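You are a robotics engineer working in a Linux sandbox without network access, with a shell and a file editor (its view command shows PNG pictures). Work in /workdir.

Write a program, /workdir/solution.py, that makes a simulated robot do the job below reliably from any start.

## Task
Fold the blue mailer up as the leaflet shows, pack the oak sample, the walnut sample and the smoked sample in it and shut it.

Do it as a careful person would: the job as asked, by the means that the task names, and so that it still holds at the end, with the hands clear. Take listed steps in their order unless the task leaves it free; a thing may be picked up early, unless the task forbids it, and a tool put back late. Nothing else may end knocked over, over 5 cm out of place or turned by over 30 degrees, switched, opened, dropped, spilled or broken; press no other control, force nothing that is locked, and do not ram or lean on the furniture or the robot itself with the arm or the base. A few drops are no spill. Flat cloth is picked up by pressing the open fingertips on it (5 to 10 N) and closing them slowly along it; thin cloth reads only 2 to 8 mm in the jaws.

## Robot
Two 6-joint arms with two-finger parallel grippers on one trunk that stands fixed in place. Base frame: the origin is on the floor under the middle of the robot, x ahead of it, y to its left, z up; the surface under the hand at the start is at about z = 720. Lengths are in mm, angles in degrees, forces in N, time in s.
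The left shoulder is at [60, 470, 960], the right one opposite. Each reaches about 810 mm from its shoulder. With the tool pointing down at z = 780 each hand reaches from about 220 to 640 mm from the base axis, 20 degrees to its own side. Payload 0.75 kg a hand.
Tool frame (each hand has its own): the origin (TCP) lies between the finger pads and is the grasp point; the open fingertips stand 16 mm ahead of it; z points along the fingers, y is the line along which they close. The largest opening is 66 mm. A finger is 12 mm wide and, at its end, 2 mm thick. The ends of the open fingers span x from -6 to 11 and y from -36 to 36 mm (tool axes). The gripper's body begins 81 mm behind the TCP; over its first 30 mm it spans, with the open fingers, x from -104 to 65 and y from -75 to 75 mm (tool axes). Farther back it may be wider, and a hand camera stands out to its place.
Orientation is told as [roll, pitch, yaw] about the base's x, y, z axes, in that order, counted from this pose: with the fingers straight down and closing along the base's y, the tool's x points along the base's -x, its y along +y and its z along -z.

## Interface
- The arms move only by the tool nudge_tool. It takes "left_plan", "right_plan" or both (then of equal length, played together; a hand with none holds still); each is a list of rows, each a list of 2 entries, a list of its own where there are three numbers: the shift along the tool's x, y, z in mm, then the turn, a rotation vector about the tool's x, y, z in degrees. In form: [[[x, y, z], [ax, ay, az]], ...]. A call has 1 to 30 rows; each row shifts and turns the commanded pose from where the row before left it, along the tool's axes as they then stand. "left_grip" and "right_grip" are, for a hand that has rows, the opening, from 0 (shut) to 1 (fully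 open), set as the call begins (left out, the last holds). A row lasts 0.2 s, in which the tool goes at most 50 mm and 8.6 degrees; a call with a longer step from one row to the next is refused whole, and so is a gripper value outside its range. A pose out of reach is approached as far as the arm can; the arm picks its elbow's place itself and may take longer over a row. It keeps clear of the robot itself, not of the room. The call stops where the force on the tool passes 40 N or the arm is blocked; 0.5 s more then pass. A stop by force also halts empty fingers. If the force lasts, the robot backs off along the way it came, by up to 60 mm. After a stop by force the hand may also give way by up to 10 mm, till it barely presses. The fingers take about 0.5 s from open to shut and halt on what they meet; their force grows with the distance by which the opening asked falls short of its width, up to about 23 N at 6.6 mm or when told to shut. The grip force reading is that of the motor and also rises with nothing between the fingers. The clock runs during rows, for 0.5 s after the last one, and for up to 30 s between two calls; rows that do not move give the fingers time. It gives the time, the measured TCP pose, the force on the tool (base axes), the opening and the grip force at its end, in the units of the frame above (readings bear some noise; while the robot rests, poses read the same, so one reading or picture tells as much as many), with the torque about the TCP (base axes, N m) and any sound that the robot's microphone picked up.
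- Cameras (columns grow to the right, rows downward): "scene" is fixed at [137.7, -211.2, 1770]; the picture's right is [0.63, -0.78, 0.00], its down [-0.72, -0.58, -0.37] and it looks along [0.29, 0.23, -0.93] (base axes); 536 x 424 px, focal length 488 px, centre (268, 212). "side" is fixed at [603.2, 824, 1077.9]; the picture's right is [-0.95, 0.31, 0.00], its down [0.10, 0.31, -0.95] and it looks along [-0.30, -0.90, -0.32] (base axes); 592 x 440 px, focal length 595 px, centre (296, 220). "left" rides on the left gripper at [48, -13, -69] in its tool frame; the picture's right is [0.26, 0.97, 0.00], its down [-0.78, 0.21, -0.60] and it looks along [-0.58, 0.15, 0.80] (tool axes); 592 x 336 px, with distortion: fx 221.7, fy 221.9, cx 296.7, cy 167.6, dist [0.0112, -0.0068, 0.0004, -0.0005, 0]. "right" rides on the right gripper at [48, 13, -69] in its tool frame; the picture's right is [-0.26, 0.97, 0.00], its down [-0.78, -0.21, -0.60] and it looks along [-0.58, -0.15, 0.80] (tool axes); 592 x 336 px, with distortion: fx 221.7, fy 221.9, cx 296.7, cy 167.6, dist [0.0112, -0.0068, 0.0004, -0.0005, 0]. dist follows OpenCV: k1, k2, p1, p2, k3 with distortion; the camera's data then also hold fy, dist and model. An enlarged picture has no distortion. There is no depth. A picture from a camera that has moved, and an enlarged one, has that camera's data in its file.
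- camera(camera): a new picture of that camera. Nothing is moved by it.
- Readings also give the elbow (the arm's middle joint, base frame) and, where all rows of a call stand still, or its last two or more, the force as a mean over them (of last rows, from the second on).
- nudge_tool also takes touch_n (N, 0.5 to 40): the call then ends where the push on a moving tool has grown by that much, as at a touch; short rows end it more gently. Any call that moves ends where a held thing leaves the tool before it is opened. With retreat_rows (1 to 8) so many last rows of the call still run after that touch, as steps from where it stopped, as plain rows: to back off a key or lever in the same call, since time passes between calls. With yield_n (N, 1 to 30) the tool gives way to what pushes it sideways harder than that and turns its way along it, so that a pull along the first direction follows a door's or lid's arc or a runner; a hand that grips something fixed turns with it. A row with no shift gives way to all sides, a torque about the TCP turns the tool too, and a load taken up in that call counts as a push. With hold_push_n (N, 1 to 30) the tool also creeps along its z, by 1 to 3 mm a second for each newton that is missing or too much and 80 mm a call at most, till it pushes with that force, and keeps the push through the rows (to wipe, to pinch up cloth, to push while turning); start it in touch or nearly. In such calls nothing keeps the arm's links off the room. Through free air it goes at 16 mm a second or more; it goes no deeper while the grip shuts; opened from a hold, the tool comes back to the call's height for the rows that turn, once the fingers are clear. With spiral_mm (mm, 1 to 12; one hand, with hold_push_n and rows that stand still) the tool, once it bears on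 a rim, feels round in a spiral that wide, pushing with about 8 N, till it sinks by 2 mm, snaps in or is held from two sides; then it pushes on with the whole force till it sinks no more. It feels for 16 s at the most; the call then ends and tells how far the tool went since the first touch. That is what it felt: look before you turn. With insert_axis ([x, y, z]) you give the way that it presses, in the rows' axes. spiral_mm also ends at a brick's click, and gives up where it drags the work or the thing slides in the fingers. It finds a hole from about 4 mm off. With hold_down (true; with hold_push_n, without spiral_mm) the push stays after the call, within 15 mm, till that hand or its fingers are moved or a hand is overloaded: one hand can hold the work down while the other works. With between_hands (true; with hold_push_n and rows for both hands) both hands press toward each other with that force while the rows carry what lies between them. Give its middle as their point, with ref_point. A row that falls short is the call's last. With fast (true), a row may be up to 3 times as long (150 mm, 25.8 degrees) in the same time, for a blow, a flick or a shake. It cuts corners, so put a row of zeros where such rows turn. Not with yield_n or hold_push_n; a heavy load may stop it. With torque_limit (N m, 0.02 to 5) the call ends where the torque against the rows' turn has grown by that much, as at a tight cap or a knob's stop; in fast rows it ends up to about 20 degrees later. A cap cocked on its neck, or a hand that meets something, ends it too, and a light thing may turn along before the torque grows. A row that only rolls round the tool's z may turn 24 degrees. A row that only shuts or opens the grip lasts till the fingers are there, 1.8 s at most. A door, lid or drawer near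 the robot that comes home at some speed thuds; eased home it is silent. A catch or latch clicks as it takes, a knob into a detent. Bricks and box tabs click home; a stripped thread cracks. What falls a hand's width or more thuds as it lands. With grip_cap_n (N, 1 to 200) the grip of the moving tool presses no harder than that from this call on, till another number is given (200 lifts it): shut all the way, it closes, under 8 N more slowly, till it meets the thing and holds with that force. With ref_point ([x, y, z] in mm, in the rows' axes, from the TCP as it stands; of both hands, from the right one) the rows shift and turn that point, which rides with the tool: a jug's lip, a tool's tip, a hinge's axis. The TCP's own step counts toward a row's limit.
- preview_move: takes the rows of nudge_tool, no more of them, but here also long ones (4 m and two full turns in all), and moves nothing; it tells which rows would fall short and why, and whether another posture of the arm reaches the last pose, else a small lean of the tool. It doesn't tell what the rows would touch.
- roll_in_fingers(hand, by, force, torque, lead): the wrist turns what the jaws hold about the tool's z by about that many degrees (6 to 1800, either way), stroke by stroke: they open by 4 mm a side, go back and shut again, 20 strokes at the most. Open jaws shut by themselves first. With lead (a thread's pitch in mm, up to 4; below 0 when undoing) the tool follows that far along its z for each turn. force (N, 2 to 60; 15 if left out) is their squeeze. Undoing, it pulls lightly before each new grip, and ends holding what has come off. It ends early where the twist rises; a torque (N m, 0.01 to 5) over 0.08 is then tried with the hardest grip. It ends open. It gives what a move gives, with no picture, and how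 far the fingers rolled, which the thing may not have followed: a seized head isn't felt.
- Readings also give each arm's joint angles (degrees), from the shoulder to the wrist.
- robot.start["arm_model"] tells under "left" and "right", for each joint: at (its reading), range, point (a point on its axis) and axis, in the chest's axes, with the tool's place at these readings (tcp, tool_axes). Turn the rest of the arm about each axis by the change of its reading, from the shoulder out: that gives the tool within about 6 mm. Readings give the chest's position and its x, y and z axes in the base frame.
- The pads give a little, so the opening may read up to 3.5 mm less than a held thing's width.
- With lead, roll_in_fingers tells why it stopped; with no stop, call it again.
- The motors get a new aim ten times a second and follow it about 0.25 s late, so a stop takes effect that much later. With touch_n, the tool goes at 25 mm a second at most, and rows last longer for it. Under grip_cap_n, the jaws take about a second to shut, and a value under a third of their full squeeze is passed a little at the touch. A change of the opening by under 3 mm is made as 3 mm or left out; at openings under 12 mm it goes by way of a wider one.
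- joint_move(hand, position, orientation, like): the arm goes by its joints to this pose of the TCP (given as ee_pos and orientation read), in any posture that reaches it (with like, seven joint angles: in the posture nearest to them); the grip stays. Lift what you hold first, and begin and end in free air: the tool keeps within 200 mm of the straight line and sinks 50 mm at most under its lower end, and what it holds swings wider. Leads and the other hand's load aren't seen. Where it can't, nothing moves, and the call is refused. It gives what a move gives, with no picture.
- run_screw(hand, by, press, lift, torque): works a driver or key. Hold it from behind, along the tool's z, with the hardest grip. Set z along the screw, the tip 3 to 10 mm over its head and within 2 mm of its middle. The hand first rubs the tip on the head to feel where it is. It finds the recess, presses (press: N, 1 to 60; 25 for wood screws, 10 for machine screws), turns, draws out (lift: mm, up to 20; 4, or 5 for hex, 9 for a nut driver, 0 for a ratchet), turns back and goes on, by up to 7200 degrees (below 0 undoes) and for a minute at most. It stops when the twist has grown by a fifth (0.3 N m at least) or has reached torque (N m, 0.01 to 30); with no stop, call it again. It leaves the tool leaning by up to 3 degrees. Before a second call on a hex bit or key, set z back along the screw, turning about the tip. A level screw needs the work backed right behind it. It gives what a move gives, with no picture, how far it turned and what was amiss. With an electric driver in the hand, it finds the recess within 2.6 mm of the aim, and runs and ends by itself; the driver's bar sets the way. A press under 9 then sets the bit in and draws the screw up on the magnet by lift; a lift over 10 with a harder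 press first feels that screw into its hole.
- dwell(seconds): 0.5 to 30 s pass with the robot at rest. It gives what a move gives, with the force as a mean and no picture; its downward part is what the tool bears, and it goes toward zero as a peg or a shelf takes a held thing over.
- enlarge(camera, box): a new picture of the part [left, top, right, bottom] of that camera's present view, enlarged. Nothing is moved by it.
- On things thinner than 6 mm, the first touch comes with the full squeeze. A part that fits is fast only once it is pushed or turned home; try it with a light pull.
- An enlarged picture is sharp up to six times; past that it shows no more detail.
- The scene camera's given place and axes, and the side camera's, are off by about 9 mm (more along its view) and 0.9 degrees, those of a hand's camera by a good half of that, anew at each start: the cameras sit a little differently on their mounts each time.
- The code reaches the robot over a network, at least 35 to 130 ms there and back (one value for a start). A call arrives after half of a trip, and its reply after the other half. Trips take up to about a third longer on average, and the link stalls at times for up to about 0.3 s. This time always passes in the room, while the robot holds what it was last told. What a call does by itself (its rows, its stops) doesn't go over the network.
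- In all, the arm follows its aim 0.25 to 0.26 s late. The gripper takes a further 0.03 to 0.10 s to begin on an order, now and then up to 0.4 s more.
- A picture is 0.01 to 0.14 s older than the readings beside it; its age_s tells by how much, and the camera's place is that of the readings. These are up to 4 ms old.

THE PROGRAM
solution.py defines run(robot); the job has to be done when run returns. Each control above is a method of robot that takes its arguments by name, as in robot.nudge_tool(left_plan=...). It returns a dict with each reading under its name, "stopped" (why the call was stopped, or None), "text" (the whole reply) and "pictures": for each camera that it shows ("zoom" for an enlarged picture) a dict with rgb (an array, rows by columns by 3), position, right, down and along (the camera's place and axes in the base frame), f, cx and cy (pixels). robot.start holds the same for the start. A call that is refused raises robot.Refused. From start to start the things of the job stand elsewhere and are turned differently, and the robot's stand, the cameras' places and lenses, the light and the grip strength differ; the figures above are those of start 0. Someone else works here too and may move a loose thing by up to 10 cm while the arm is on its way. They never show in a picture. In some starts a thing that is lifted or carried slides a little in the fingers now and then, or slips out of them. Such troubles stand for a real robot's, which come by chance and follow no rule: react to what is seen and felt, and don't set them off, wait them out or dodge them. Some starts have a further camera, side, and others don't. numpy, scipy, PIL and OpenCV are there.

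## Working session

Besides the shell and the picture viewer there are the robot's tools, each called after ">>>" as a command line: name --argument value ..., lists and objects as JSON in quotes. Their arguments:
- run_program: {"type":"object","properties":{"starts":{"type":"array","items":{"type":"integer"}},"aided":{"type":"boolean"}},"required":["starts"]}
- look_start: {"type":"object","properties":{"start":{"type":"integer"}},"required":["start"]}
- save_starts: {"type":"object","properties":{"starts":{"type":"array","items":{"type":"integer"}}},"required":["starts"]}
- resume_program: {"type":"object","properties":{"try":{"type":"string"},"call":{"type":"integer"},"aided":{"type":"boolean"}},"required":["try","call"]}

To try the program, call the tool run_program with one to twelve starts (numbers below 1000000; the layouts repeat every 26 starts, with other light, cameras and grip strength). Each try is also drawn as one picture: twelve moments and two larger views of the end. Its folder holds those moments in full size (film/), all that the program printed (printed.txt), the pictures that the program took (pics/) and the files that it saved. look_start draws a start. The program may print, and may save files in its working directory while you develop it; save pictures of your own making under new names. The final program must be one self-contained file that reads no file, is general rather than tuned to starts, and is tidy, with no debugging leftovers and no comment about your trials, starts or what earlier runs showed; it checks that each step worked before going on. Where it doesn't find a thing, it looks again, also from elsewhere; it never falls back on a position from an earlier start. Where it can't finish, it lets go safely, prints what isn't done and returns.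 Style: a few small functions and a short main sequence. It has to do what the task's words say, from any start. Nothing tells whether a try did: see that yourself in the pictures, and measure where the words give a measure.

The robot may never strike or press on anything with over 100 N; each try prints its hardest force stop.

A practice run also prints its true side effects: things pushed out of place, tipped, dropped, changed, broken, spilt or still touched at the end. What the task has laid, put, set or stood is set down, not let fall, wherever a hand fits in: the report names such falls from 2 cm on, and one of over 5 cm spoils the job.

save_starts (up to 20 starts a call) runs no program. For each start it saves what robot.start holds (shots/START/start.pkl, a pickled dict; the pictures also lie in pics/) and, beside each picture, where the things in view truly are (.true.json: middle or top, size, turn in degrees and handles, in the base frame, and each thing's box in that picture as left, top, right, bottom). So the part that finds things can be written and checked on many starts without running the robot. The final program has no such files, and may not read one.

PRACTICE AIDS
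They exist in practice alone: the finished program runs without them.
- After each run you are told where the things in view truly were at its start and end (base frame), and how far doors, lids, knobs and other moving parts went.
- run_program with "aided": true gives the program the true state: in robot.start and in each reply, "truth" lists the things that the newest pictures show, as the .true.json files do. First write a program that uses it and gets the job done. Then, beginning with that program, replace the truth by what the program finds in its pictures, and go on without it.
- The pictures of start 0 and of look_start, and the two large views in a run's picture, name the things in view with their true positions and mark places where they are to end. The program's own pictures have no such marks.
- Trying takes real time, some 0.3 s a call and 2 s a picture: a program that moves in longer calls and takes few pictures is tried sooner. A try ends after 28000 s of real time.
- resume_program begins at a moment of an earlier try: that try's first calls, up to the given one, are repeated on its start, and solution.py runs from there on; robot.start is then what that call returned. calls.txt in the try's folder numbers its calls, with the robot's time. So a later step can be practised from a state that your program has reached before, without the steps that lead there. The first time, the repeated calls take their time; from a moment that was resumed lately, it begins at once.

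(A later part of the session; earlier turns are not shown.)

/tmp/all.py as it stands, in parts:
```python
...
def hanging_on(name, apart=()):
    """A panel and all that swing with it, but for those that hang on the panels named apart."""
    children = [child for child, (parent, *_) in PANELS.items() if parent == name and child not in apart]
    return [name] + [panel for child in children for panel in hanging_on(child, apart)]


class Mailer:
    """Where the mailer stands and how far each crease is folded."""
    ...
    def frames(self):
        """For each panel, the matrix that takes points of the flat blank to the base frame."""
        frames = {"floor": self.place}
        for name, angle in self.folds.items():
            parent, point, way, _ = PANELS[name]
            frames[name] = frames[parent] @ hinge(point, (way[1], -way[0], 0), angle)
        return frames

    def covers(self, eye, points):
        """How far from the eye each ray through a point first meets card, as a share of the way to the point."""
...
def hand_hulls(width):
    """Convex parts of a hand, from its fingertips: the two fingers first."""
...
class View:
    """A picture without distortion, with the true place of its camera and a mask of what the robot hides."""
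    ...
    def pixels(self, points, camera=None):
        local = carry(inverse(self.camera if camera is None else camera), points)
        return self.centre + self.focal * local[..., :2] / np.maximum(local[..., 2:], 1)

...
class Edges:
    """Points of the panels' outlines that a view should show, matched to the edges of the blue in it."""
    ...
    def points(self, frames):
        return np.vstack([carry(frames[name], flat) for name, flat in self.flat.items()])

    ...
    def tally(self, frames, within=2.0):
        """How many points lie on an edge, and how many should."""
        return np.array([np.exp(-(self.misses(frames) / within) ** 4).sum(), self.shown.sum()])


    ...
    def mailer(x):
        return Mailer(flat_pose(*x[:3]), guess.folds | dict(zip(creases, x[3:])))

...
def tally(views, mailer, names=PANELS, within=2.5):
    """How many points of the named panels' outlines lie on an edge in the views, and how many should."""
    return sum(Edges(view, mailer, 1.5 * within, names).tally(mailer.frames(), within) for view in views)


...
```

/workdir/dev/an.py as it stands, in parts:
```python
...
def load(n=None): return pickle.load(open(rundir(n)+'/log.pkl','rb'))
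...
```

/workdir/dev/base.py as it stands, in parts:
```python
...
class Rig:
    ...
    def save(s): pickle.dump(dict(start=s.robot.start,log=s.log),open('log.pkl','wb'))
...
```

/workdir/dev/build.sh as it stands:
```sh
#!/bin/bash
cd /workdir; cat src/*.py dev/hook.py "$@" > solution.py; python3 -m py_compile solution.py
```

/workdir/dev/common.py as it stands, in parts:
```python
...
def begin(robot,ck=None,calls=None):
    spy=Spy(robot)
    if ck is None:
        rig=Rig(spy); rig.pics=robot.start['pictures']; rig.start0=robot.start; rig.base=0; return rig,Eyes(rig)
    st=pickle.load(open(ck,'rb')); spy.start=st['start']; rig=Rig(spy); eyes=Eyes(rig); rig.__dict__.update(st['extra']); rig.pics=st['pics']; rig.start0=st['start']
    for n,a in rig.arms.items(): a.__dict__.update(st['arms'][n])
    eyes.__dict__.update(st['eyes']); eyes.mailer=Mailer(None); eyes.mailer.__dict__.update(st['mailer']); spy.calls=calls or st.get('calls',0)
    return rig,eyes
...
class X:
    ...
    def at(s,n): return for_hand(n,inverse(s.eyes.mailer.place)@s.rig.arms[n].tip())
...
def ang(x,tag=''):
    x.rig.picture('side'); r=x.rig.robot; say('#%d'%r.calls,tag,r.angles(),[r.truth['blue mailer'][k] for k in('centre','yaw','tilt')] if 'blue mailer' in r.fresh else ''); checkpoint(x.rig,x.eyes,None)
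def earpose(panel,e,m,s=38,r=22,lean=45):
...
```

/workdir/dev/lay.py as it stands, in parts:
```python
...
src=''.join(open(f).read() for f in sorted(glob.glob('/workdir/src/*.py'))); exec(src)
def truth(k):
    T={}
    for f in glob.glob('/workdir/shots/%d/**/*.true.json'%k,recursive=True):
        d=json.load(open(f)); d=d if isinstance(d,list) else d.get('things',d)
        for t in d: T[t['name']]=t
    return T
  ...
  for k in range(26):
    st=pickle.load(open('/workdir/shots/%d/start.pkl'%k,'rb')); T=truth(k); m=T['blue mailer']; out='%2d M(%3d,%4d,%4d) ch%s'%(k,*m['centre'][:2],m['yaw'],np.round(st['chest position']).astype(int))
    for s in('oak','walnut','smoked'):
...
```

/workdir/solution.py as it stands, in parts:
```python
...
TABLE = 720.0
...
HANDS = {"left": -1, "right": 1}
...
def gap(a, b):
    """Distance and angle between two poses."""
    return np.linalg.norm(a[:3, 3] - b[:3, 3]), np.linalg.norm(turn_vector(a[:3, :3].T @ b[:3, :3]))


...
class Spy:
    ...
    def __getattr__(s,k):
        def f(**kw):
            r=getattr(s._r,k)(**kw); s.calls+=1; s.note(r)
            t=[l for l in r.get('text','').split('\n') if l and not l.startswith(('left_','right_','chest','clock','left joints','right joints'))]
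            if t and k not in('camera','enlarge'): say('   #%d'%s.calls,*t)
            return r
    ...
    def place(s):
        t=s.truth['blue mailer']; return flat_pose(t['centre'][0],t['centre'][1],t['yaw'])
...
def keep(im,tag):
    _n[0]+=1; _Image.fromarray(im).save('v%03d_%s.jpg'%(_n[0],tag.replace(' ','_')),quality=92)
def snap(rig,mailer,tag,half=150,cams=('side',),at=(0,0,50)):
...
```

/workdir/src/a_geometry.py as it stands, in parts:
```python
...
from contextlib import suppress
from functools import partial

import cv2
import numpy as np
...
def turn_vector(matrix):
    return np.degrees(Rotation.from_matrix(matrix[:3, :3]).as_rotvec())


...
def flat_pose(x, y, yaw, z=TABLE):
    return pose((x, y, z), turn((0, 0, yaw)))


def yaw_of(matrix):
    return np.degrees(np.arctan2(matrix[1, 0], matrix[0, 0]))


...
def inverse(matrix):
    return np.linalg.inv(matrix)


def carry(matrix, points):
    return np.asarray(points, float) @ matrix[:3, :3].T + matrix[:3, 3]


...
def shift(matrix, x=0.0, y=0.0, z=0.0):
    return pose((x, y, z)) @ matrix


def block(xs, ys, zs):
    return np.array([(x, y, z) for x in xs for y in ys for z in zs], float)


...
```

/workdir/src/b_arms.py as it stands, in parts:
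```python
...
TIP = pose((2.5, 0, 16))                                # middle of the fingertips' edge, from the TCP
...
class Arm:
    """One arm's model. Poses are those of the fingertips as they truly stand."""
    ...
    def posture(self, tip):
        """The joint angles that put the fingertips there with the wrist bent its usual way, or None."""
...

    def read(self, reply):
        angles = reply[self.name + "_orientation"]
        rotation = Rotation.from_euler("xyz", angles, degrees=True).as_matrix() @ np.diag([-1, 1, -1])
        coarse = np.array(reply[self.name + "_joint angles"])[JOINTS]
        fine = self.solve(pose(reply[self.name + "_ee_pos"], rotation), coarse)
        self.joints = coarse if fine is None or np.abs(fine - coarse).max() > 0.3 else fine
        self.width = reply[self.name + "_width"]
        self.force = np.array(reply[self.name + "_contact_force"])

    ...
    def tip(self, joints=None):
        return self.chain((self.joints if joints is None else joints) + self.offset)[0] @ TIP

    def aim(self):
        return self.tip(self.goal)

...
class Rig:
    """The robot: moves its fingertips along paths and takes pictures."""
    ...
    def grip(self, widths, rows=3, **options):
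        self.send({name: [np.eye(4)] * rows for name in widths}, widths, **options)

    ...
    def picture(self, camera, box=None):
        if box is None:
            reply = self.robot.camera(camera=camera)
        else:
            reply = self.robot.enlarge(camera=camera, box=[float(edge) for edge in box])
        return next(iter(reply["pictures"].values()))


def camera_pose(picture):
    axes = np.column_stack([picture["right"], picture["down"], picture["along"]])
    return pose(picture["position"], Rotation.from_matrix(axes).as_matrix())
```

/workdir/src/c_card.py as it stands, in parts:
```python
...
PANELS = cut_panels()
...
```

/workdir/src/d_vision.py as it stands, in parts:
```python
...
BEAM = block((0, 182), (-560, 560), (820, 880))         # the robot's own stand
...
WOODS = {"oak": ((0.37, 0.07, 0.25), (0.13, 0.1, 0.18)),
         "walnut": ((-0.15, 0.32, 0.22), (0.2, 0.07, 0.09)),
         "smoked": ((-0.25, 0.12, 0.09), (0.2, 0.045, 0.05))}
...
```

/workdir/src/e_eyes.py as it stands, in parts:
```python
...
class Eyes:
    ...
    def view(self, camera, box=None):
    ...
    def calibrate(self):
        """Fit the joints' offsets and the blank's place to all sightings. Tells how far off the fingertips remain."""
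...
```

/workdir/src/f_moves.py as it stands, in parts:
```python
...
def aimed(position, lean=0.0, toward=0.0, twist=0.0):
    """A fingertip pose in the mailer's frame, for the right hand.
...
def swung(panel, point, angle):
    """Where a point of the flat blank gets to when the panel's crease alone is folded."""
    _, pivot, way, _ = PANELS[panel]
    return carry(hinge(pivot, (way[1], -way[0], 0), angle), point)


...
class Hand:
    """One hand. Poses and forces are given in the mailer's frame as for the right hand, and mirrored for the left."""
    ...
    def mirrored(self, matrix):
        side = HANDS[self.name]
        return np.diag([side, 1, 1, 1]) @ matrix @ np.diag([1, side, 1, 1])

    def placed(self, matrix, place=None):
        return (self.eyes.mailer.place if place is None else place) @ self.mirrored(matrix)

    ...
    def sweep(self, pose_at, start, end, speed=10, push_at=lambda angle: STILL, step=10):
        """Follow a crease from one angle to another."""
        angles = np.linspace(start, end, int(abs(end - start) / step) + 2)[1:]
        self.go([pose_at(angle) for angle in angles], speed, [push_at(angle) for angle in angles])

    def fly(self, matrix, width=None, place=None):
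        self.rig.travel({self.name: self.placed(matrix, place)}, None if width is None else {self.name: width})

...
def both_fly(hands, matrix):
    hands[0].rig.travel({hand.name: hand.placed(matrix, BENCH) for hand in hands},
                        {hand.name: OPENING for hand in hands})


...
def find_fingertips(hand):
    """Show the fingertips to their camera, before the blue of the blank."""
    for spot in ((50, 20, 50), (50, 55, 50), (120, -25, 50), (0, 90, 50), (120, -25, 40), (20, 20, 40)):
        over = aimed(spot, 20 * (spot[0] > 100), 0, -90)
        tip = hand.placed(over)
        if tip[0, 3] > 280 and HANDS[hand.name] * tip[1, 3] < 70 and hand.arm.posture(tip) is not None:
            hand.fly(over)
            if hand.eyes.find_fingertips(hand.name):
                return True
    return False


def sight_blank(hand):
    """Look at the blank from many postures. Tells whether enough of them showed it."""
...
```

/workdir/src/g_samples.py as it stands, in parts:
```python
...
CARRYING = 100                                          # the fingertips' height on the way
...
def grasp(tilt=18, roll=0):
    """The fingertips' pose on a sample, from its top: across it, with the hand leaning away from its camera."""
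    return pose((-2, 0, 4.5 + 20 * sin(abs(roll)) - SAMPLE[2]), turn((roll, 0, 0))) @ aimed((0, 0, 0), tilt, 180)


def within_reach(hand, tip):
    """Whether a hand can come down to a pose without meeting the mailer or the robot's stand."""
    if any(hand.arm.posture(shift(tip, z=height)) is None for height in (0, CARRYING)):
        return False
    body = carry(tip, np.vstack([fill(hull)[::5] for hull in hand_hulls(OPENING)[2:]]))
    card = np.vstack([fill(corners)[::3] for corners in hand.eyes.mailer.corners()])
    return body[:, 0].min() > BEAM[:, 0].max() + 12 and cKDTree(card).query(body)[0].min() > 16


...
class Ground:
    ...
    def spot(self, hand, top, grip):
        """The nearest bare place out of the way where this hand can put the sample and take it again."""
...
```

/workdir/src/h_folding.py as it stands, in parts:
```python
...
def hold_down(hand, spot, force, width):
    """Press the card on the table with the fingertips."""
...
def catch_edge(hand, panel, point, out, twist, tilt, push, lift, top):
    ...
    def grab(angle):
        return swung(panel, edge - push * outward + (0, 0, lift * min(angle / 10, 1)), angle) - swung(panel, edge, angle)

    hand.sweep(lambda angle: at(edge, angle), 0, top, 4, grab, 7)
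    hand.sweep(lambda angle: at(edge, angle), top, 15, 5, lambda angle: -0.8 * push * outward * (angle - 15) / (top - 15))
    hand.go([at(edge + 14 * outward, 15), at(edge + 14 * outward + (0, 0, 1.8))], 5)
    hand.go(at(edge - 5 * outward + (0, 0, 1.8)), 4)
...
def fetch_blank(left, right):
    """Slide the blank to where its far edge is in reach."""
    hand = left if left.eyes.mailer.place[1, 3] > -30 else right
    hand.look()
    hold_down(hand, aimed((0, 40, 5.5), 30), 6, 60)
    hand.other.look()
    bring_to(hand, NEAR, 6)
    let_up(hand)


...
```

```bash
cd /workdir; mkdir -p dev/old; mv dev/e[0-9]*.py dev/common.py dev/old/; cp dev/hook.py dev/dry.py dev/old/
cat > dev/hook.py <<'EOF'

# ---- dev hooks
import pickle, os, time, traceback, builtins, gzip
from PIL import Image as _Image
_out=open('log.txt','w'); _n=[0]; _S={}
def say(*a):
    with np.printoptions(precision=1,suppress=True,linewidth=200): builtins.print(*a,file=_out,flush=True)
def print(*a,**k):
    builtins.print(*a,**k); say('PRINT',*a)
def _short(n): return ''.join(w[0] for w in n.split()) if ' ' in n else n
class Spy:
    def __init__(s,r): s._r=r; s.start=r.start; s.Refused=r.Refused; s.truth={}; s.when={}; s.calls=0; s.clock=0; s.fmax=0; s.note(r.start)
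    def note(s,r):
        s.clock=r.get('clock',s.clock)
        if r.get('pictures') and r.get('truth') is not None:
            for t in r['truth']: s.truth[t['name']]=t; s.when[t['name']]=s.clock
    def __getattr__(s,k):
        def f(**kw):
            r=getattr(s._r,k)(**kw); s.calls+=1; s.note(r)
            t=[l for l in r.get('text','').split('\n') if l and not l.startswith(('left_','right_','chest','clock','left joints','right joints'))]
            if t and k not in('camera','enlarge'): say('   #%d'%s.calls,*[x[:160] for x in t])
            return r
        return f
    def folds(s): return {n[12:]:t['now'] for n,t in s.truth.items() if 'now' in t and n.startswith('blue mailer')}
def overlay(view,mailer=None,reach=4):
    im=view.rgb.astype(np.uint8).copy()
    cs,_=cv2.findContours(view.hidden,cv2.RETR_LIST,cv2.CHAIN_APPROX_NONE); cv2.drawContours(im,cs,-1,(255,0,255),1)
    if mailer is not None:
        e=Edges(view,mailer,reach); P=view.pixels(e.points(mailer.frames()))
        for p,sh,fo in zip(P,e.shown,e.found):
            if sh: cv2.circle(im,tuple(int(x) for x in p*16),14,(0,255,0) if fo else (255,0,0),-1,cv2.LINE_AA,4)
    return im
def keep(im,tag):
    _n[0]+=1; _Image.fromarray(im).save('v%03d_%s.jpg'%(_n[0],tag.replace(' ','_')),quality=90)
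def snap(tag,half=170,cams=('side',),at=(0,0,50)):
    rig=_S['eyes'].rig; mailer=_S['eyes'].mailer
    for cam in cams:
        if cam in HANDS: keep(rig.picture(cam)['rgb'],tag); continue
        if cam not in _S['start']['pictures']: cam='scene'
        p=_S['start']['pictures'][cam]
        v=View(p,camera_pose(p)); P=carry(mailer.place,at); q=v.pixels(P); H,W=p['rgb'].shape[:2]
        h=min(half*p['f']/np.linalg.norm(P-p['position']),H/2); w=h*W/H; x=np.clip(q[0],w,W-w); y=np.clip(q[1],h,H-h)
        keep(rig.picture(cam,[x-w,y-h,x+w,y+h])['rgb'],'%d_%s'%(rig.robot.calls,tag))
    say('#%d snap'%rig.robot.calls,tag,_truth())
def _truth():
    spy=_S['spy']; t=spy.truth.get('blue mailer')
    if not t: return ''
    return 'T(%.0f,%.0f,%.1f tilt %.0f) '%(*t['centre'][:2],t['yaw'],t['tilt'])+' '.join('%s=%.0f'%(_short(n[12:]),x['now']) for n,x in sorted(spy.truth.items()) if 'now' in x and n.startswith('blue mailer') and abs(x['now'])>2 and spy.clock-spy.when[n]<1.5)
def _pack(v): return dict(v.__dict__,rgb=v.rgb.astype(np.uint8),blue=None)
def _unpack(d):
    v=View.__new__(View); v.__dict__.update(d); v.rgb=v.rgb.astype(np.float32); v.blue=300*(v.rgb[...,2]-v.rgb[...,0])/(v.rgb[...,2]+v.rgb[...,0]+40); return v
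def checkpoint(tag=''):
    e=_S['eyes']; spy=_S['spy']
    st=dict(arms={n:a.__dict__ for n,a in e.rig.arms.items()},eyes={k:v for k,v in e.__dict__.items() if k not in('rig','mailer','scene')},scene=_pack(e.scene),mailer=e.mailer.__dict__,calls=spy.calls,origin=_S['origin'],step=_S.get('step'))
    pickle.dump(st,open('ck_%d.pkl'%spy.calls,'wb'))
_follow=Eyes.follow
def _follow2(self,views,guess,loose,distance):
    spy=_S['spy']; t0=time.process_time(); ok=_follow(self,views,guess,loose,distance); dt=time.process_time()-t0; m=_S['fit']
    pickle.dump(dict(views=[_pack(v) for v in views],guess=guess.__dict__,loose=loose,distance=distance,fit=m.__dict__,truth={n:t for n,t in spy.truth.items() if spy.clock-spy.when[n]<25},ok=ok),open('look_%d.pkl'%spy.calls,'wb'))
    ims=[overlay(v,m) for v in (views[0],views[1])]; h=340; keep(np.hstack([cv2.resize(i,(i.shape[1]*h//i.shape[0],h),interpolation=cv2.INTER_AREA) for i in ims]),'%d_look'%spy.calls)
    say('#%d t%.0f look %s E(%.0f,%.0f,%.1f)'%(spy.calls,spy.clock,'ok' if ok else 'FAIL',*m.place[:2,3],yaw_of(m.place)),' '.join('%s=%.0f'%(_short(n),a) for n,a in m.folds.items() if abs(a)>2),'| %d/%d %.1fs'%(*tally(views,m),dt),*['%s %d/%d'%(_short(n),*tally(views,m,hanging_on(n,loose))) for n in loose])
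    if spy.truth: say('          ',_truth())
    if ok: checkpoint()
    return ok
Eyes.follow=_follow2
_fit=fit_mailer
def fit_mailer(*a,**k): _S['fit']=_fit(*a,**k); return _S['fit']
_attempt=Hand.attempt
def _attempt2(self,action,*a):
    say('#%d t%.0f %s %s'%(_S['spy'].calls,_S['spy'].clock,self.name,action.__name__),*[x for x in a if isinstance(x,(int,str))]); return _attempt(self,action,*a)
Hand.attempt=_attempt2
_wait=Hand.wait
def _wait2(self,seconds=5):
    _wait(self,seconds); say('      hold err',(self.at()-self.mirrored(inverse(self.eyes.mailer.place)@self.arm.aim()))[:3,3],'F',self.arm.force)
    if SNAP: snap('hold')
Hand.wait=_wait2
_fs=find_samples
def find_samples(views,woods):
    spy=_S['spy']; t0=time.process_time(); r=_fs(views,woods)
    pickle.dump(dict(views=[_pack(v) for v in views],woods=woods,truth=spy.truth),open('survey_%d.pkl'%spy.calls,'wb'))
    say('#%d samples %.1fs'%(spy.calls,time.process_time()-t0),*['%s(%.0f,%.0f,%.0f)'%(w,*t[:2,3],yaw_of(t)) for w,t in r.items()],'T',*['%s(%.0f,%.0f,%.0f)'%(w,*spy.truth[w+' sample']['centre'][:2],spy.truth[w+' sample']['yaw']) for w in WOODS if w+' sample' in spy.truth]); return r
_ms=measure_sample
def measure_sample(view,top,distance):
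    spy=_S['spy']; r=_ms(view,top,distance); im=overlay(view)
    if r is not None: cv2.polylines(im,[view.pixels(carry(r,[(-42,-20,0),(42,-20,0),(42,20,0),(-42,20,0)])).astype(np.int32)],True,(0,255,0),1)
    keep(im,'%d_sample'%spy.calls); pickle.dump(dict(view=_pack(view),top=top,distance=distance,truth=spy.truth),open('measure_%d.pkl'%spy.calls,'wb'))
    say('#%d measure'%spy.calls,None if r is None else np.r_[r[:3,3],yaw_of(r)],'guess',np.r_[top[:3,3],yaw_of(top)],*['T%s'%np.r_[t['centre'],t['yaw']].round(1).tolist() for n,t in spy.truth.items() if n.endswith('sample') and np.linalg.norm(t['centre']-top[:3,3])<35]); return r
_sight=Eyes.sight
def _sight2(self,name):
    ok=_sight(self,name); say('   #%d sight'%_S['spy'].calls,name,ok,*([self.calibrate(),self.rig.arms[name].offset] if not ok or sum(s[0]==name for s in self.sightings)==9 else [])) if not ok or sum(s[0]==name for s in self.sightings)==9 else 0; return ok
Eyes.sight=_sight2
_ff=Eyes.find_fingertips
def _ff2(self,name):
    m=self.rig.arms[name].mount; ok=_ff(self,name); say('   #%d tips'%_S['spy'].calls,name,ok,(self.rig.arms[name].mount-m)[:3,3]); return ok
Eyes.find_fingertips=_ff2
def _stepper(name,f,k):
    def g(l,r):
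        _S['step']=k; say('== #%d t%.0f real %.0f step %d %s'%(_S['spy'].calls,_S['spy'].clock,time.time()-_S['t0'],k,name)); checkpoint(); f(l,r)
    return g
STEPS=[(n,_stepper(n,f,k)) for k,(n,f) in enumerate(STEPS)]
SNAP=False; RESUME=None; FIRST=None; UPTO=None; NEXT=None
_run=run; _Eyes=Eyes
def run(robot):
    global Eyes,STEPS
    spy=_S['spy']=Spy(robot); _S['t0']=time.time(); first=0
    if RESUME:
        import glob
        d=glob.glob('/workdir/runs/%03d_*'%RESUME[0])[0]; st=pickle.load(open(d+'/ck_%d.pkl'%RESUME[1],'rb')); _S['origin']=st['origin']
        spy.start=pickle.load(open(glob.glob('/workdir/runs/*/start_%s.pkl'%st['origin'])[0],'rb')); spy.calls=st['calls']; first=st['step'] if NEXT is None else NEXT; _S['step']=st['step']
    else:
        _S['origin']='%d'%(time.time()*1000); pickle.dump(dict(robot.start),open('start_%s.pkl'%_S['origin'],'wb'))
    _S['start']=spy.start
    def make(rig):
        e=_S['eyes']=_Eyes(rig)
        if RESUME:
            for n,a in rig.arms.items(): a.__dict__.update(st['arms'][n])
            e.__dict__.update(st['eyes']); e.scene=_unpack(st['scene']); e.mailer=Mailer(st['mailer']['place'],st['mailer']['folds'])
        return e
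    Eyes=make; STEPS=([('dev',FIRST)] if FIRST else [])+STEPS[first:UPTO]
    try: _run(spy)
    except Exception: say(traceback.format_exc()); raise
    say('== end #%d t%.0f real %.0f'%(spy.calls,spy.clock,time.time()-_S['t0']))
EOF
cat > dev/dry.py <<'EOF'
# dry run of src: ideal arms, no pictures. usage: dry.py layout [first step] [last step]
import sys,os,pickle,traceback,numpy as np
sys.path.insert(0,'/workdir/dev')
import lay; G=lay.__dict__; from lay import *
from scipy.spatial import ConvexHull
K=int(sys.argv[1]); A=int(sys.argv[2]) if len(sys.argv)>2 else 0; B=int(sys.argv[3]) if len(sys.argv)>3 else 99
PART=['f-','f+','rail','body','D405','cam']
def dense(h):
    s=np.linspace(0,1,5)[:,None,None,None]; return np.unique((h[:,None]*s+h*(1-s)).reshape(-1,3).round(1),axis=0)
_H={}
def prep(w):
    w=round(w)
    if w not in _H: _H[w]=[(dense(h),ConvexHull(h).equations) for h in hand_hulls(w)]
    return _H[w]
BE=(dense(BEAM),ConvexHull(BEAM).equations)
def d2(A,TA,B,TB):
    M=inverse(TA)@TB
    return min((carry(M,B[0])@A[1][:,:3].T+A[1][:,3]).max(1).min(),(carry(inverse(M),A[0])@B[1][:,:3].T+B[1][:,3]).max(1).min())
T=truth(K); TOPS={w:flat_pose(*T[w+' sample']['centre'][:2],T[w+' sample']['yaw'],736) for w in WOODS if w+' sample' in T}
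CL={n:t for n,t in T.items() if not n.startswith('blue') and 'size' in t and 'centre' in t and not n.endswith('sample')}
def boxh(t): h=carry(flat_pose(*t['centre'][:2],t.get('yaw',0),t['centre'][2]),block(*[(-s/2,s/2) for s in t['size']])); return dense(h),ConvexHull(h).equations
CL={n:boxh(t) for n,t in CL.items()}
class Fake:
    class Refused(Exception): pass
    start=pickle.load(open('/workdir/shots/%d/start.pkl'%K,'rb'))
    def __getattr__(s,k): return lambda **kw: {'text':'','stopped':None}
_st=Arm.step_to
def st(s,j,p):
    s.__dict__.setdefault('trk',[]).append(j); return _st(s,j,p)
Arm.step_to=st
_P={k:(lambda h:(dense(h),ConvexHull(h).equations))(np.array([(u,v,z) for u,v in PANELS[k][3] for z in(0,3)])) for k in PANELS}
ROWS=[0,0]; SEEN=set()
def send(rig,rows,grips,**o):
    m=eyes.mailer; FR={k:f for k,f in m.frames().items() if f[2,2]<0.99}; N=max(map(len,rows.values())); ROWS[0]+=N; ROWS[1]+=(N+29)//30; rig.heard='click'
    for n,w in grips.items(): rig.arms[n].width=w
    tr={n:a.__dict__.pop('trk',[]) or [a.goal] for n,a in rig.arms.items()}; N=max(map(len,tr.values())); w={}
    def note(k,v,t=''):
        if v<w.get(k,(1e9,))[0]: w[k]=(v,t)
    for i in sorted(set(list(range(0,N,3))+[N-1])):
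        T={}
        for n,a in rig.arms.items():
            j=tr[n][min(i,len(tr[n])-1)]; T[n]=a.tip(j)
            if n in rows:
                note('q6',175-abs(j[5]),n); note('q5',abs(j[4]),n); note('elbow',j[2],n)
                for p,h in zip(PART,prep(a.width)):
                    if p[0]!='f' or FLY[0]: note('table',carry(T[n],h[0])[:,2].min()-TABLE,n+p)
                    for k,f in FR.items():
                        if p[0]!='f' or FLY[0]: note('card',d2(_P[k],f,h,T[n]),n+' '+p+'/'+k)
                    note('beam',d2(BE,np.eye(4),h,T[n]),n+p)
                    for k,c in CL.items():
                        if np.linalg.norm(c[0][0]-T[n][:3,3])<400: note('clutter',d2(c,np.eye(4),h,T[n]),n+p+'/'+k)
                    for k,t in TOPS.items():
                        if p[0]!='f' or FLY[0]: note('sample',d2(SB,t,h,T[n]),n+p+'/'+k)
        if np.linalg.norm(T['left'][:3,3]-T['right'][:3,3])<330:
            for p,h in zip(PART,prep(rig.arms['left'].width)):
                for q,g in zip(PART,prep(rig.arms['right'].width)): note('hands',d2(h,T['left'],g,T['right']),p+'/'+q)
    lim=dict(q6=8,card=6 if not FLY[0] else 10,q5=13,elbow=24,table=10,beam=15,hands=28,clutter=25,sample=8); bad=['%s %.0f %s'%(k,*v) for k,v in w.items() if v[0]<lim[k]]
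    if bad and (where(),str(bad)) not in SEEN: SEEN.add((where(),str(bad))); print(where(),'; '.join(bad))
    for a in rig.arms.values(): a.joints=a.goal.copy()
h=block((-42,42),(-20,20),(-16,0)); SB=(dense(h),ConvexHull(h).equations)
_L=lay.src.split('\n'); FLY=[0]
_tv=Rig.travel
def tv(*a,**k):
    FLY[0]=1
    try: _tv(*a,**k)
    finally: FLY[0]=0
Rig.travel=tv
def where():
    f=[x for x in traceback.extract_stack() if x.filename=='<string>' and x.name not in('send','move','travel','go','fly','sweep','attempt','fold','press','both_fly')]
    return '>'.join(x.name for x in f[-2:])+'[%s]'%(_L[f[-1].lineno-1].strip()[:42])
Rig.send=send; Rig.take=lambda s,r:None; Eyes.view=Eyes.overview=lambda *a,**k:None
def follow(s,v,g,l,d): s.mailer=g; return True
Eyes.follow=follow
M0=flat_pose(*T['blue mailer']['centre'][:2],T['blue mailer']['yaw'])
Eyes.sight=Eyes.find_fingertips=lambda *a:True
def cal(l,r):
    eyes.mailer=Mailer(M0); both_fly((l,r),ASIDE); print(sight_blank(l),sight_blank(r))
G['find_samples']=lambda v,w:{k:TOPS[k] for k in w if k in TOPS}
G['measure_sample']=lambda v,t,d:t; G['check_hold']=lambda h:None
G['bare_room']=lambda v,g:np.min([np.linalg.norm(g[...,None,:2]-c[0][::7,:2],axis=-1).min(-1) for c in CL.values()]+[np.linalg.norm(g[...,None,:2]-carry(t,SB[0])[::3,:2],axis=-1).min(-1) for t in TOPS.values()],axis=0)
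_pick,_sd=pick,set_down; HELD=[0]
def pk(h,top,grip):
    w=min(TOPS,key=lambda w:gap(TOPS[w],top)[0]); t=TOPS.pop(w); print('  pick',w,h.name,np.r_[top[:2,3],yaw_of(top)].round(),(turn_vector(grip@inverse(grasp(0,0)))).round()); HELD[0]=w,grip; _pick(h,top,grip)
def sd(h,tip):
    _sd(h,tip); t=tip@inverse(HELD[0][1]); print('  put',np.r_[t[:3,3],yaw_of(t)].round())
    if gap(t,eyes.mailer.place)[0]>70: TOPS[HELD[0][0]]=t
G['pick']=pk; G['set_down']=sd
_mv=Rig.move
def mv(s,*a,**k):
    try: _mv(s,*a,**k)
    except Trouble as e: print('!!!',where(),e); raise
Rig.move=mv
_bt=bring_to
eyes=Eyes(Rig(Fake())); l,r=Hand('left',eyes),Hand('right',eyes); l.other,r.other=r,l; eyes.mailer=Mailer(M0)
STEPS[0]=('cal',cal)
if A>=7:
    eyes.mailer=Mailer(BENCH,{k:90 for k in list(PANELS)[1:] if k not in('lid','tuck','left wing','right wing')})
if A>=10: TOPS.clear()
if A>0: _q=print; print=lambda *a:None; both_fly((l,r),HOME); print=_q
for k,(n,f) in list(enumerate(STEPS))[A:B+1]:
    print('==',k,n,'%.0fs'%(ROWS[0]*.2+ROWS[1]*.7),ROWS[1])
    try: f(l,r)
    except Trouble as e: print('!!! TROUBLE',e); traceback.print_exc(limit=-4); break
print('end %.0fs'%(ROWS[0]*.2+ROWS[1]*.7),ROWS[1])
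EOF
time python3 dev/dry.py 25
```

```text
== 0 cal 0s 0
True True
== 1 making room 132s 27
  pick smoked right [ 447. -216.  -90.] [ -0. -18.   0.]
  put [ 530. -220.  736.    0.]
== 2 fetching the blank 203s 50
== 3 raising the front and back walls 226s 60
raise_walls>lift_back[hand.sweep(under, 1, 92, 10, arc_push(1, 1] hands 22 D405/f+
raise_walls>lift_back[hand.sweep(under, 92, 35)] hands 23 D405/f+
raise_walls>bring_to[hand.rig.move({hand.name: [between(arm.aim] card -2 left rail/left wing
raise_walls>bring_to[hand.rig.press(hand.name, down)] card -2 left rail/left wing
lift_front>catch_edge[hand.fly(at(edge + 10 * outward + (0, 0, 7] hands 24 D405/f-
lift_front>catch_edge[hand.sweep(lambda angle: at(edge, angle), ] hands 17 D405/rail
lift_front>catch_edge[hand.sweep(lambda angle: at(edge, angle), ] hands 19 D405/rail
lift_front>catch_edge[hand.go([at(edge + 14 * outward, 15), at(e] q5 13 right
lift_front>catch_edge[hand.go(at(edge - 5 * outward + (0, 0, 1.8] hands 27 D405/rail
raise_walls>lift_front[hand.sweep(under, 2, 105, 10, arc_push(-1,] hands 19 D405/D405
raise_walls>lift_front[hand.sweep(under, 105, 45)] hands 21 D405/D405
raise_walls>lift_front[hand.go(shift(under(45), 30, -4, 70))] hands 27 D405/f-
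== 4 creasing them 352s 109
crease_walls>crease_back[hand.sweep(lambda angle: shut(angle, 62, 4] card 5 right rail/right wing
== 5 folding the ears in 444s 137
swing_ear>swing_flap[hand.sweep(pose_at, start, top, 6, push_at] card 2 right rail/right wing
swing_ear>swing_flap[hand.sweep(pose_at, top, 70)] card -1 right rail/right wing
swing_ear>swing_flap[hand.go([shift(pose_at(start), 55, 0, 10),] card 1 right D405/right wing; sample 7 rightcam/smoked
swing_ear>swing_flap[hand.sweep(pose_at, start, top, 6, push_at] card 3 right D405/tuck; sample 5 rightcam/smoked
swing_ear>swing_flap[hand.sweep(pose_at, top, 70)] card 6 right D405/tuck
swing_ear>swing_flap[hand.sweep(pose_at, start, top, 6, push_at] card 2 left rail/left wing
swing_ear>swing_flap[hand.sweep(pose_at, top, 70)] card -1 left rail/left wing
swing_ear>swing_flap[hand.go([shift(pose_at(start), 55, 0, 10),] card 1 left D405/left wing
swing_ear>swing_flap[hand.sweep(pose_at, start, top, 6, push_at] card 3 left D405/tuck
swing_ear>swing_flap[hand.sweep(pose_at, top, 70)] card 6 left D405/tuck
== 6 making the side walls 601s 184
close_side>latch_side[hand.go(astride(85, 4, 0), 1, (0, 0, -8))] card 6 left cam/left wing
close_side>latch_side[hand.press(STILL)] card 6 left cam/left wing
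grip>grip[self.send({name: [np.eye(4)] * rows for na] card 6 left cam/left wing
close_side>roll_side[hand.go([rolled(angle) for angle in (15, 3] card 5 right cam/right wing
close_side>roll_side[hand.go([rolled(90), astride(43, 48, 60, 8] card 5 right cam/right wing
close_side>latch_side[hand.go(astride(90 - width, height, width)] card 5 right cam/right wing
close_side>latch_side[hand.go(astride(90 - width, height, width)] card 4 right cam/right wing
close_side>latch_side[hand.go(astride(85, 14, 0), 2, width=0)] card 4 right cam/right wing
grip>grip[self.send({name: [np.eye(4)] * rows for na] card 4 right cam/right wing
close_side>latch_side[hand.go(astride(85, 4, 0), 1, (0, 0, -8))] card 4 right cam/right wing
close_side>latch_side[hand.press(STILL)] card 4 right cam/right wing
close_side>latch_side[hand.go([astride(40, 14, 62), astride(40, ] card 5 right cam/right wing
close_side>latch_side[hand.go(astride(190, 120, 62), 30)] card 6 right cam/tuck
== 7 packing the oak sample 787s 260
  pick oak left [549. 376. -18.] [ -0. -18.   0.]
stow>pick[rig.travel({name: shift(top @ grip, z=CARR] q6 6 left
stow>pick[rig.move({name: shift(top @ grip, z=60)})] q6 7 left
stow>pick[rig.move({name: shift(tip, z=22)})] q6 8 left
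stow>pick[rig.move({name: shift(tip, z=CARRYING)}, 1] q6 6 left
  put [394.  25. 739.  -0.]
== 8 packing the walnut sample 851s 281
  pick walnut left [514. 273. -53.] [ -0. -18.   0.]
  put [394. -25. 739.  -0.]
== 9 packing the smoked sample 915s 302
  pick smoked right [ 530. -220.    0.] [ -0. -18.   0.]
  put [394.   0. 755.  -0.]
== 10 bending the tuck flap and the wings 966s 320
bend_flaps>pinch_wall[hand.go(way_in[-1], 8)] card 4 right rail/right wing
grip>grip[self.send({name: [np.eye(4)] * rows for na] card 4 right rail/right wing
bend_flaps>pinch_wall[hand.press((0, 0, -force))] card 4 right rail/right wing
bend_flaps>unpinch_wall[hand.press(STILL)] card 4 right rail/right wing
== 11 shutting the lid 1126s 372
shut_lid>crease_lid[hand.sweep(behind, start, top, 5, lambda a] card -12 right rail/tuck
shut_lid>crease_lid[hand.sweep(behind, top, 30, 6)] card -8 right rail/tuck
shut_lid>tuck_in[hand.go(path, 3, (0, 0, -3))] card -4 right cam/tuck
shut_lid>tuck_in[hand.press((0, 0, -10))] card -4 right cam/tuck
shut_lid>tuck_in[hand.press(STILL)] card -4 right cam/tuck
shut_lid>tuck_in[hand.go(shift(path[-1], z=20), 2)] card -3 right cam/tuck
end 1220s 408
real	0m13.493s
user	0m13.199s
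sys	0m0.386s
```

```bash
cd /workdir
for k in $(seq 0 25); do echo "#### $k"; python3 dev/dry.py $k 0 2 2>&1 | grep -v '^==\|^end\|True True' | cut -c1-170; done
```

```text
#### 0
fetch_blank>hold_down[hand.go(shift(spot, z=9), 30)] q5 12 left
fetch_blank>hold_down[hand.go(spot, 3)] q5 12 left
fetch_blank>hold_down[hand.press((0, 0, -force))] q5 12 left
fetch_blank>bring_to[hand.rig.press(hand.name, down)] q5 12 left
fetch_blank>bring_to[hand.rig.move({hand.name: [between(arm.aim] q5 13 left
#### 1
#### 2
True False
  pick smoked right [ 510. -160.   -1.] [ -0. -18.   0.]
  put [ 530. -235.  736.    0.]
#### 3
True False
  pick smoked right [ 438. -160.   -4.] [ -0. -18.   0.]
  put [ 530. -220.  736.    0.]
#### 4
  pick oak left [375. 255. -40.] [ -0. -18.   0.]
set_aside>pick[rig.travel({name: shift(top @ grip, z=CARR] q6 6 left
set_aside>pick[rig.move({name: shift(top @ grip, z=60)})] q6 7 left
set_aside>pick[rig.move({name: shift(tip, z=22)})] q5 11 left
set_aside>pick[rig.move({name: tip}, 6)] q5 7 left
grip>grip[self.send({name: [np.eye(4)] * rows for na] q5 7 left
set_aside>pick[rig.move({name: shift(tip, z=CARRYING)}, 1] q6 6 left; q5 9 left
  put [440. 310. 736.   0.]
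  pick walnut left [494. 227.  91.] [ -0. -18.   0.]
  put [545. 310. 736.   0.]
#### 5
  pick oak left [417. 249.  54.] [ -0. -18.   0.]
  put [530. 220. 736.   0.]
  pick walnut right [523.  43.  32.] [  7. -30.  -2.]
shift_sample>set_aside[hand.rig.travel({hand.name: shift(spot @ g] q5 11 right
set_aside>set_down[rig.move({name: over}, 25)] q5 10 right
set_aside>set_down[rig.move({name: shift(tip, z=20)}, 12)] q5 9 right
set_aside>set_down[rig.move({name: over}, 12)] q5 9 right
  put [ 380. -325.  736.   -0.]
set_aside>home[self.fly(HOME, OPENING, BENCH)] q5 12 right
fetch_blank>hold_down[hand.go(shift(spot, z=9), 30)] q5 11 right
fetch_blank>hold_down[hand.go(spot, 3)] q5 10 right
fetch_blank>hold_down[hand.press((0, 0, -force))] q5 10 right
fetch_blank>bring_to[hand.rig.press(hand.name, down)] q5 10 right
fetch_blank>bring_to[hand.rig.move({hand.name: [between(arm.aim] q5 11 right
#### 6
  pick smoked right [ 386. -193.  -63.] [ -0. -18.   0.]
  put [ 530. -220.  736.    0.]
#### 7
  pick walnut left [485. 185.  -5.] [ -0. -18.   0.]
  put [560. 235. 736.   0.]
#### 8
  pick oak left [526. 168. -92.] [ -0. -18.   0.]
  put [530. 265. 736.   0.]
  pick smoked right [ 446. -270.  -91.] [ -0. -18.   0.]
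  put [ 530. -220.  736.    0.]
#### 9
  pick oak left [463. 248.  57.] [ -0. -18.   0.]
  put [545. 220. 736.   0.]
#### 10
True False
  pick smoked right [ 517. -205.   41.] [ -0. -18.   0.]
  put [ 560. -280.  736.    0.]
#### 11
  pick oak left [357. 248.  37.] [ -0. -18.   0.]
  put [455. 295. 736.   0.]
#### 12
  pick walnut left [650. 131. -19.] [ -0. -30.   0.]
  put [560. 310. 736.  -0.]
#### 13
  pick smoked right [ 548. -168.   78.] [ -0. -18.   0.]
  put [ 545. -265.  736.    0.]
#### 14
  pick smoked right [ 510. -177. -145.] [-0. -5.  0.]
  put [ 560. -235.  736.    0.]
#### 15
  pick oak left [360. 198.  -7.] [ -0. -18.   0.]
  put [545. 205. 736.   0.]
#### 16
  pick walnut left [529.  33. -92.] [ -0. -30.   0.]
  put [515. 280. 736.  -0.]
#### 17
  pick oak left [351. 258.  43.] [ -0. -18.   0.]
  put [455. 295. 736.   0.]
  pick walnut left [572. 186.   6.] [ -0. -18.   0.]
  put [560. 265. 736.   0.]
  pick smoked right [ 508. -259.   -0.] [ -0. -18.   0.]
  put [ 410. -295.  736.    0.]
#### 18
  pick walnut left [551. 177. -48.] [ -0. -18.   0.]
  put [545. 280. 736.   0.]
  pick smoked right [ 455. -254.  -71.] [ -0. -18.   0.]
  put [ 530. -220.  736.    0.]
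fetch_blank>hold_down[hand.fly(shift(spot, z=90), width)] beam 13 leftrail
fetch_blank>hold_down[hand.go(shift(spot, z=9), 30)] q5 8 left; beam 10 leftrail
fetch_blank>hold_down[hand.go(spot, 3)] q5 9 left; beam 10 leftrail
fetch_blank>hold_down[hand.press((0, 0, -force))] q5 9 left; beam 10 leftrail
fetch_blank>bring_to[hand.rig.press(hand.name, down)] q5 9 left; beam 10 leftrail
fetch_blank>bring_to[hand.rig.move({hand.name: [between(arm.aim] q5 9 left; beam 14 leftrail
#### 19
  pick walnut left [463. 143. 143.] [-0. -5.  0.]
  put [545. 205. 736.   0.]
#### 20
  pick oak left [429. 236.   4.] [ -0. -18.   0.]
  put [560. 235. 736.   0.]
  pick walnut left [538. 156. -46.] [ -0. -18.   0.]
  put [485. 295. 736.   0.]
#### 21
  pick oak left [361. 284.  80.] [ -0. -18.   0.]
  put [455. 325. 736.   0.]
  pick smoked right [ 474. -260.  -24.] [ -0. -18.   0.]
  put [ 560. -220.  736.    0.]
#### 22
#### 23
  pick oak left [397. 197.  79.] [ -0. -18.   0.]
  put [530. 235. 736.   0.]
  pick walnut left [520. 133.  56.] [ -0. -18.   0.]
  put [455. 295. 736.   0.]
  pick smoked right [ 345. -311.  -58.] [ -0. -18.   0.]
  put [ 440. -295.  736.    0.]
#### 24
  pick walnut left [522. 270.  99.] [ -0. -18.   0.]
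  put [560. 355. 736.   0.]
  pick smoked right [ 393. -269.  -93.] [ -0. -18.   0.]
  put [ 530. -220.  736.    0.]
#### 25
  pick smoked right [ 447. -216.  -90.] [ -0. -18.   0.]
  put [ 530. -220.  736.    0.]
```

```bash
cd /workdir; python3 - <<'EOF'
import re
def sub(f,a,b):
    s=open(f).read(); assert s.count(a)==1,(f,a,s.count(a)); open(f,'w').write(s.replace(a,b))
sub('src/f_moves.py','''    for spot in ((50, 20, 50), (50, 55, 50), (120, -25, 50), (0, 90, 50), (120, -25, 40), (20, 20, 40)):
        over = aimed(spot, 20 * (spot[0] > 100), 0, -90)
        tip = hand.placed(over)
        if tip[0, 3] > 280 and HANDS[hand.name] * tip[1, 3] < 70 and hand.arm.posture(tip) is not None:
            hand.fly(over)
''','''    for u, v, twist in product((40, 0, 100), (10, 50, 90), (-90, 0)):
        over = aimed((u, v, 50), 10, 0, twist)
        tip = hand.placed(over)
        eye, around = (tip @ inverse(TIP) @ hand.arm.mount)[:3, 3], carry(tip, block((-6, 16), (-46, 46), (0,)))
        backed = np.isfinite(hand.eyes.mailer.covers(eye, around)).all()
        if backed and tip[0, 3] > 285 and hand.arm.reaches(tip):
            hand.fly(over)
''')
sub('src/a_geometry.py','from functools import partial\n','from functools import partial\nfrom itertools import product\n')
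sub('src/b_arms.py','''    def read(self, reply):''','''    def reaches(self, tip):
        joints = self.posture(tip)
        return joints is not None and joints[4] > 13

    def read(self, reply):''')
sub('src/g_samples.py','if any(hand.arm.posture(shift(tip, z=height)) is None for height in (0, CARRYING)):','if not all(hand.arm.reaches(shift(tip, z=height)) for height in (0, CARRYING)):')
sub('src/h_folding.py','''    hold_down(hand, aimed((0, 40, 5.5), 30), 6, 60)
''','''    hold_down(hand, aimed((0, np.clip(345 - hand.eyes.mailer.place[0, 3], 30, 85), 5), 22), 6, 60)
''')
sub('src/h_folding.py','''        return swung(panel, edge - push * outward + (0, 0, lift * min(angle / 10, 1)), angle) - swung(panel, edge, angle)

    hand.sweep(lambda angle: at(edge, angle), 0, top, 4, grab, 7)
    hand.sweep(lambda angle: at(edge, angle), top, 15, 5, lambda angle: -0.8 * push * outward * (angle - 15) / (top - 15))
''','''        force = (0, 0, lift * min(angle / 10, 1)) - push * outward
        return swung(panel, edge + force, angle) - swung(panel, edge, angle)

    hand.sweep(partial(at, edge), 0, top, 4, grab, 7)
    hand.sweep(partial(at, edge), top, 15, 5, lambda angle: -0.8 * push * outward * (angle - 15) / (top - 15))
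''')
EOF
cat > dev/sub.py <<'EOF'
def sub(f,a,b,n=1):
    f='/workdir/src/'+[x for x in __import__('os').listdir('/workdir/src') if x.startswith(f)][0]
    s=open(f).read(); assert s.count(a)==n,(f,a,s.count(a)); open(f,'w').write(s.replace(a,b))
EOF
for k in 0 2 3 4 5 10 18; do echo "#### $k"; python3 dev/dry.py $k 0 2 2>&1 | grep -v '^==\|^end\|True True' | cut -c1-170; done
echo "SNAP=True; UPTO=5" > dev/x.py; dev/build.sh dev/x.py
```

```text
#### 0
#### 2
  pick smoked right [ 510. -160.   -1.] [ -0. -18.   0.]
  put [ 530. -235.  736.    0.]
#### 3
  pick smoked right [ 438. -160.   -4.] [ -0. -18.   0.]
  put [ 530. -220.  736.    0.]
#### 4
  pick oak left [375. 255. 140.] [ -0. -18.   0.]
  put [440. 310. 736.   0.]
  pick walnut left [494. 227.  91.] [ -0. -18.   0.]
  put [545. 310. 736.   0.]
#### 5
  pick oak left [417. 249.  54.] [ -0. -18.   0.]
  put [530. 220. 736.   0.]
  pick walnut right [523.  43.  32.] [  7. -30.  -2.]
  put [ 380. -325.  736.  -50.]
#### 10
  pick smoked right [ 517. -205.   41.] [ -0. -18.   0.]
  put [ 560. -280.  736.    0.]
#### 18
  pick walnut left [551. 177. -48.] [ -0. -18.   0.]
  put [545. 280. 736.   0.]
  pick smoked right [ 455. -254.  -71.] [ -0. -18.   0.]
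  put [ 530. -220.  736.    0.]
```

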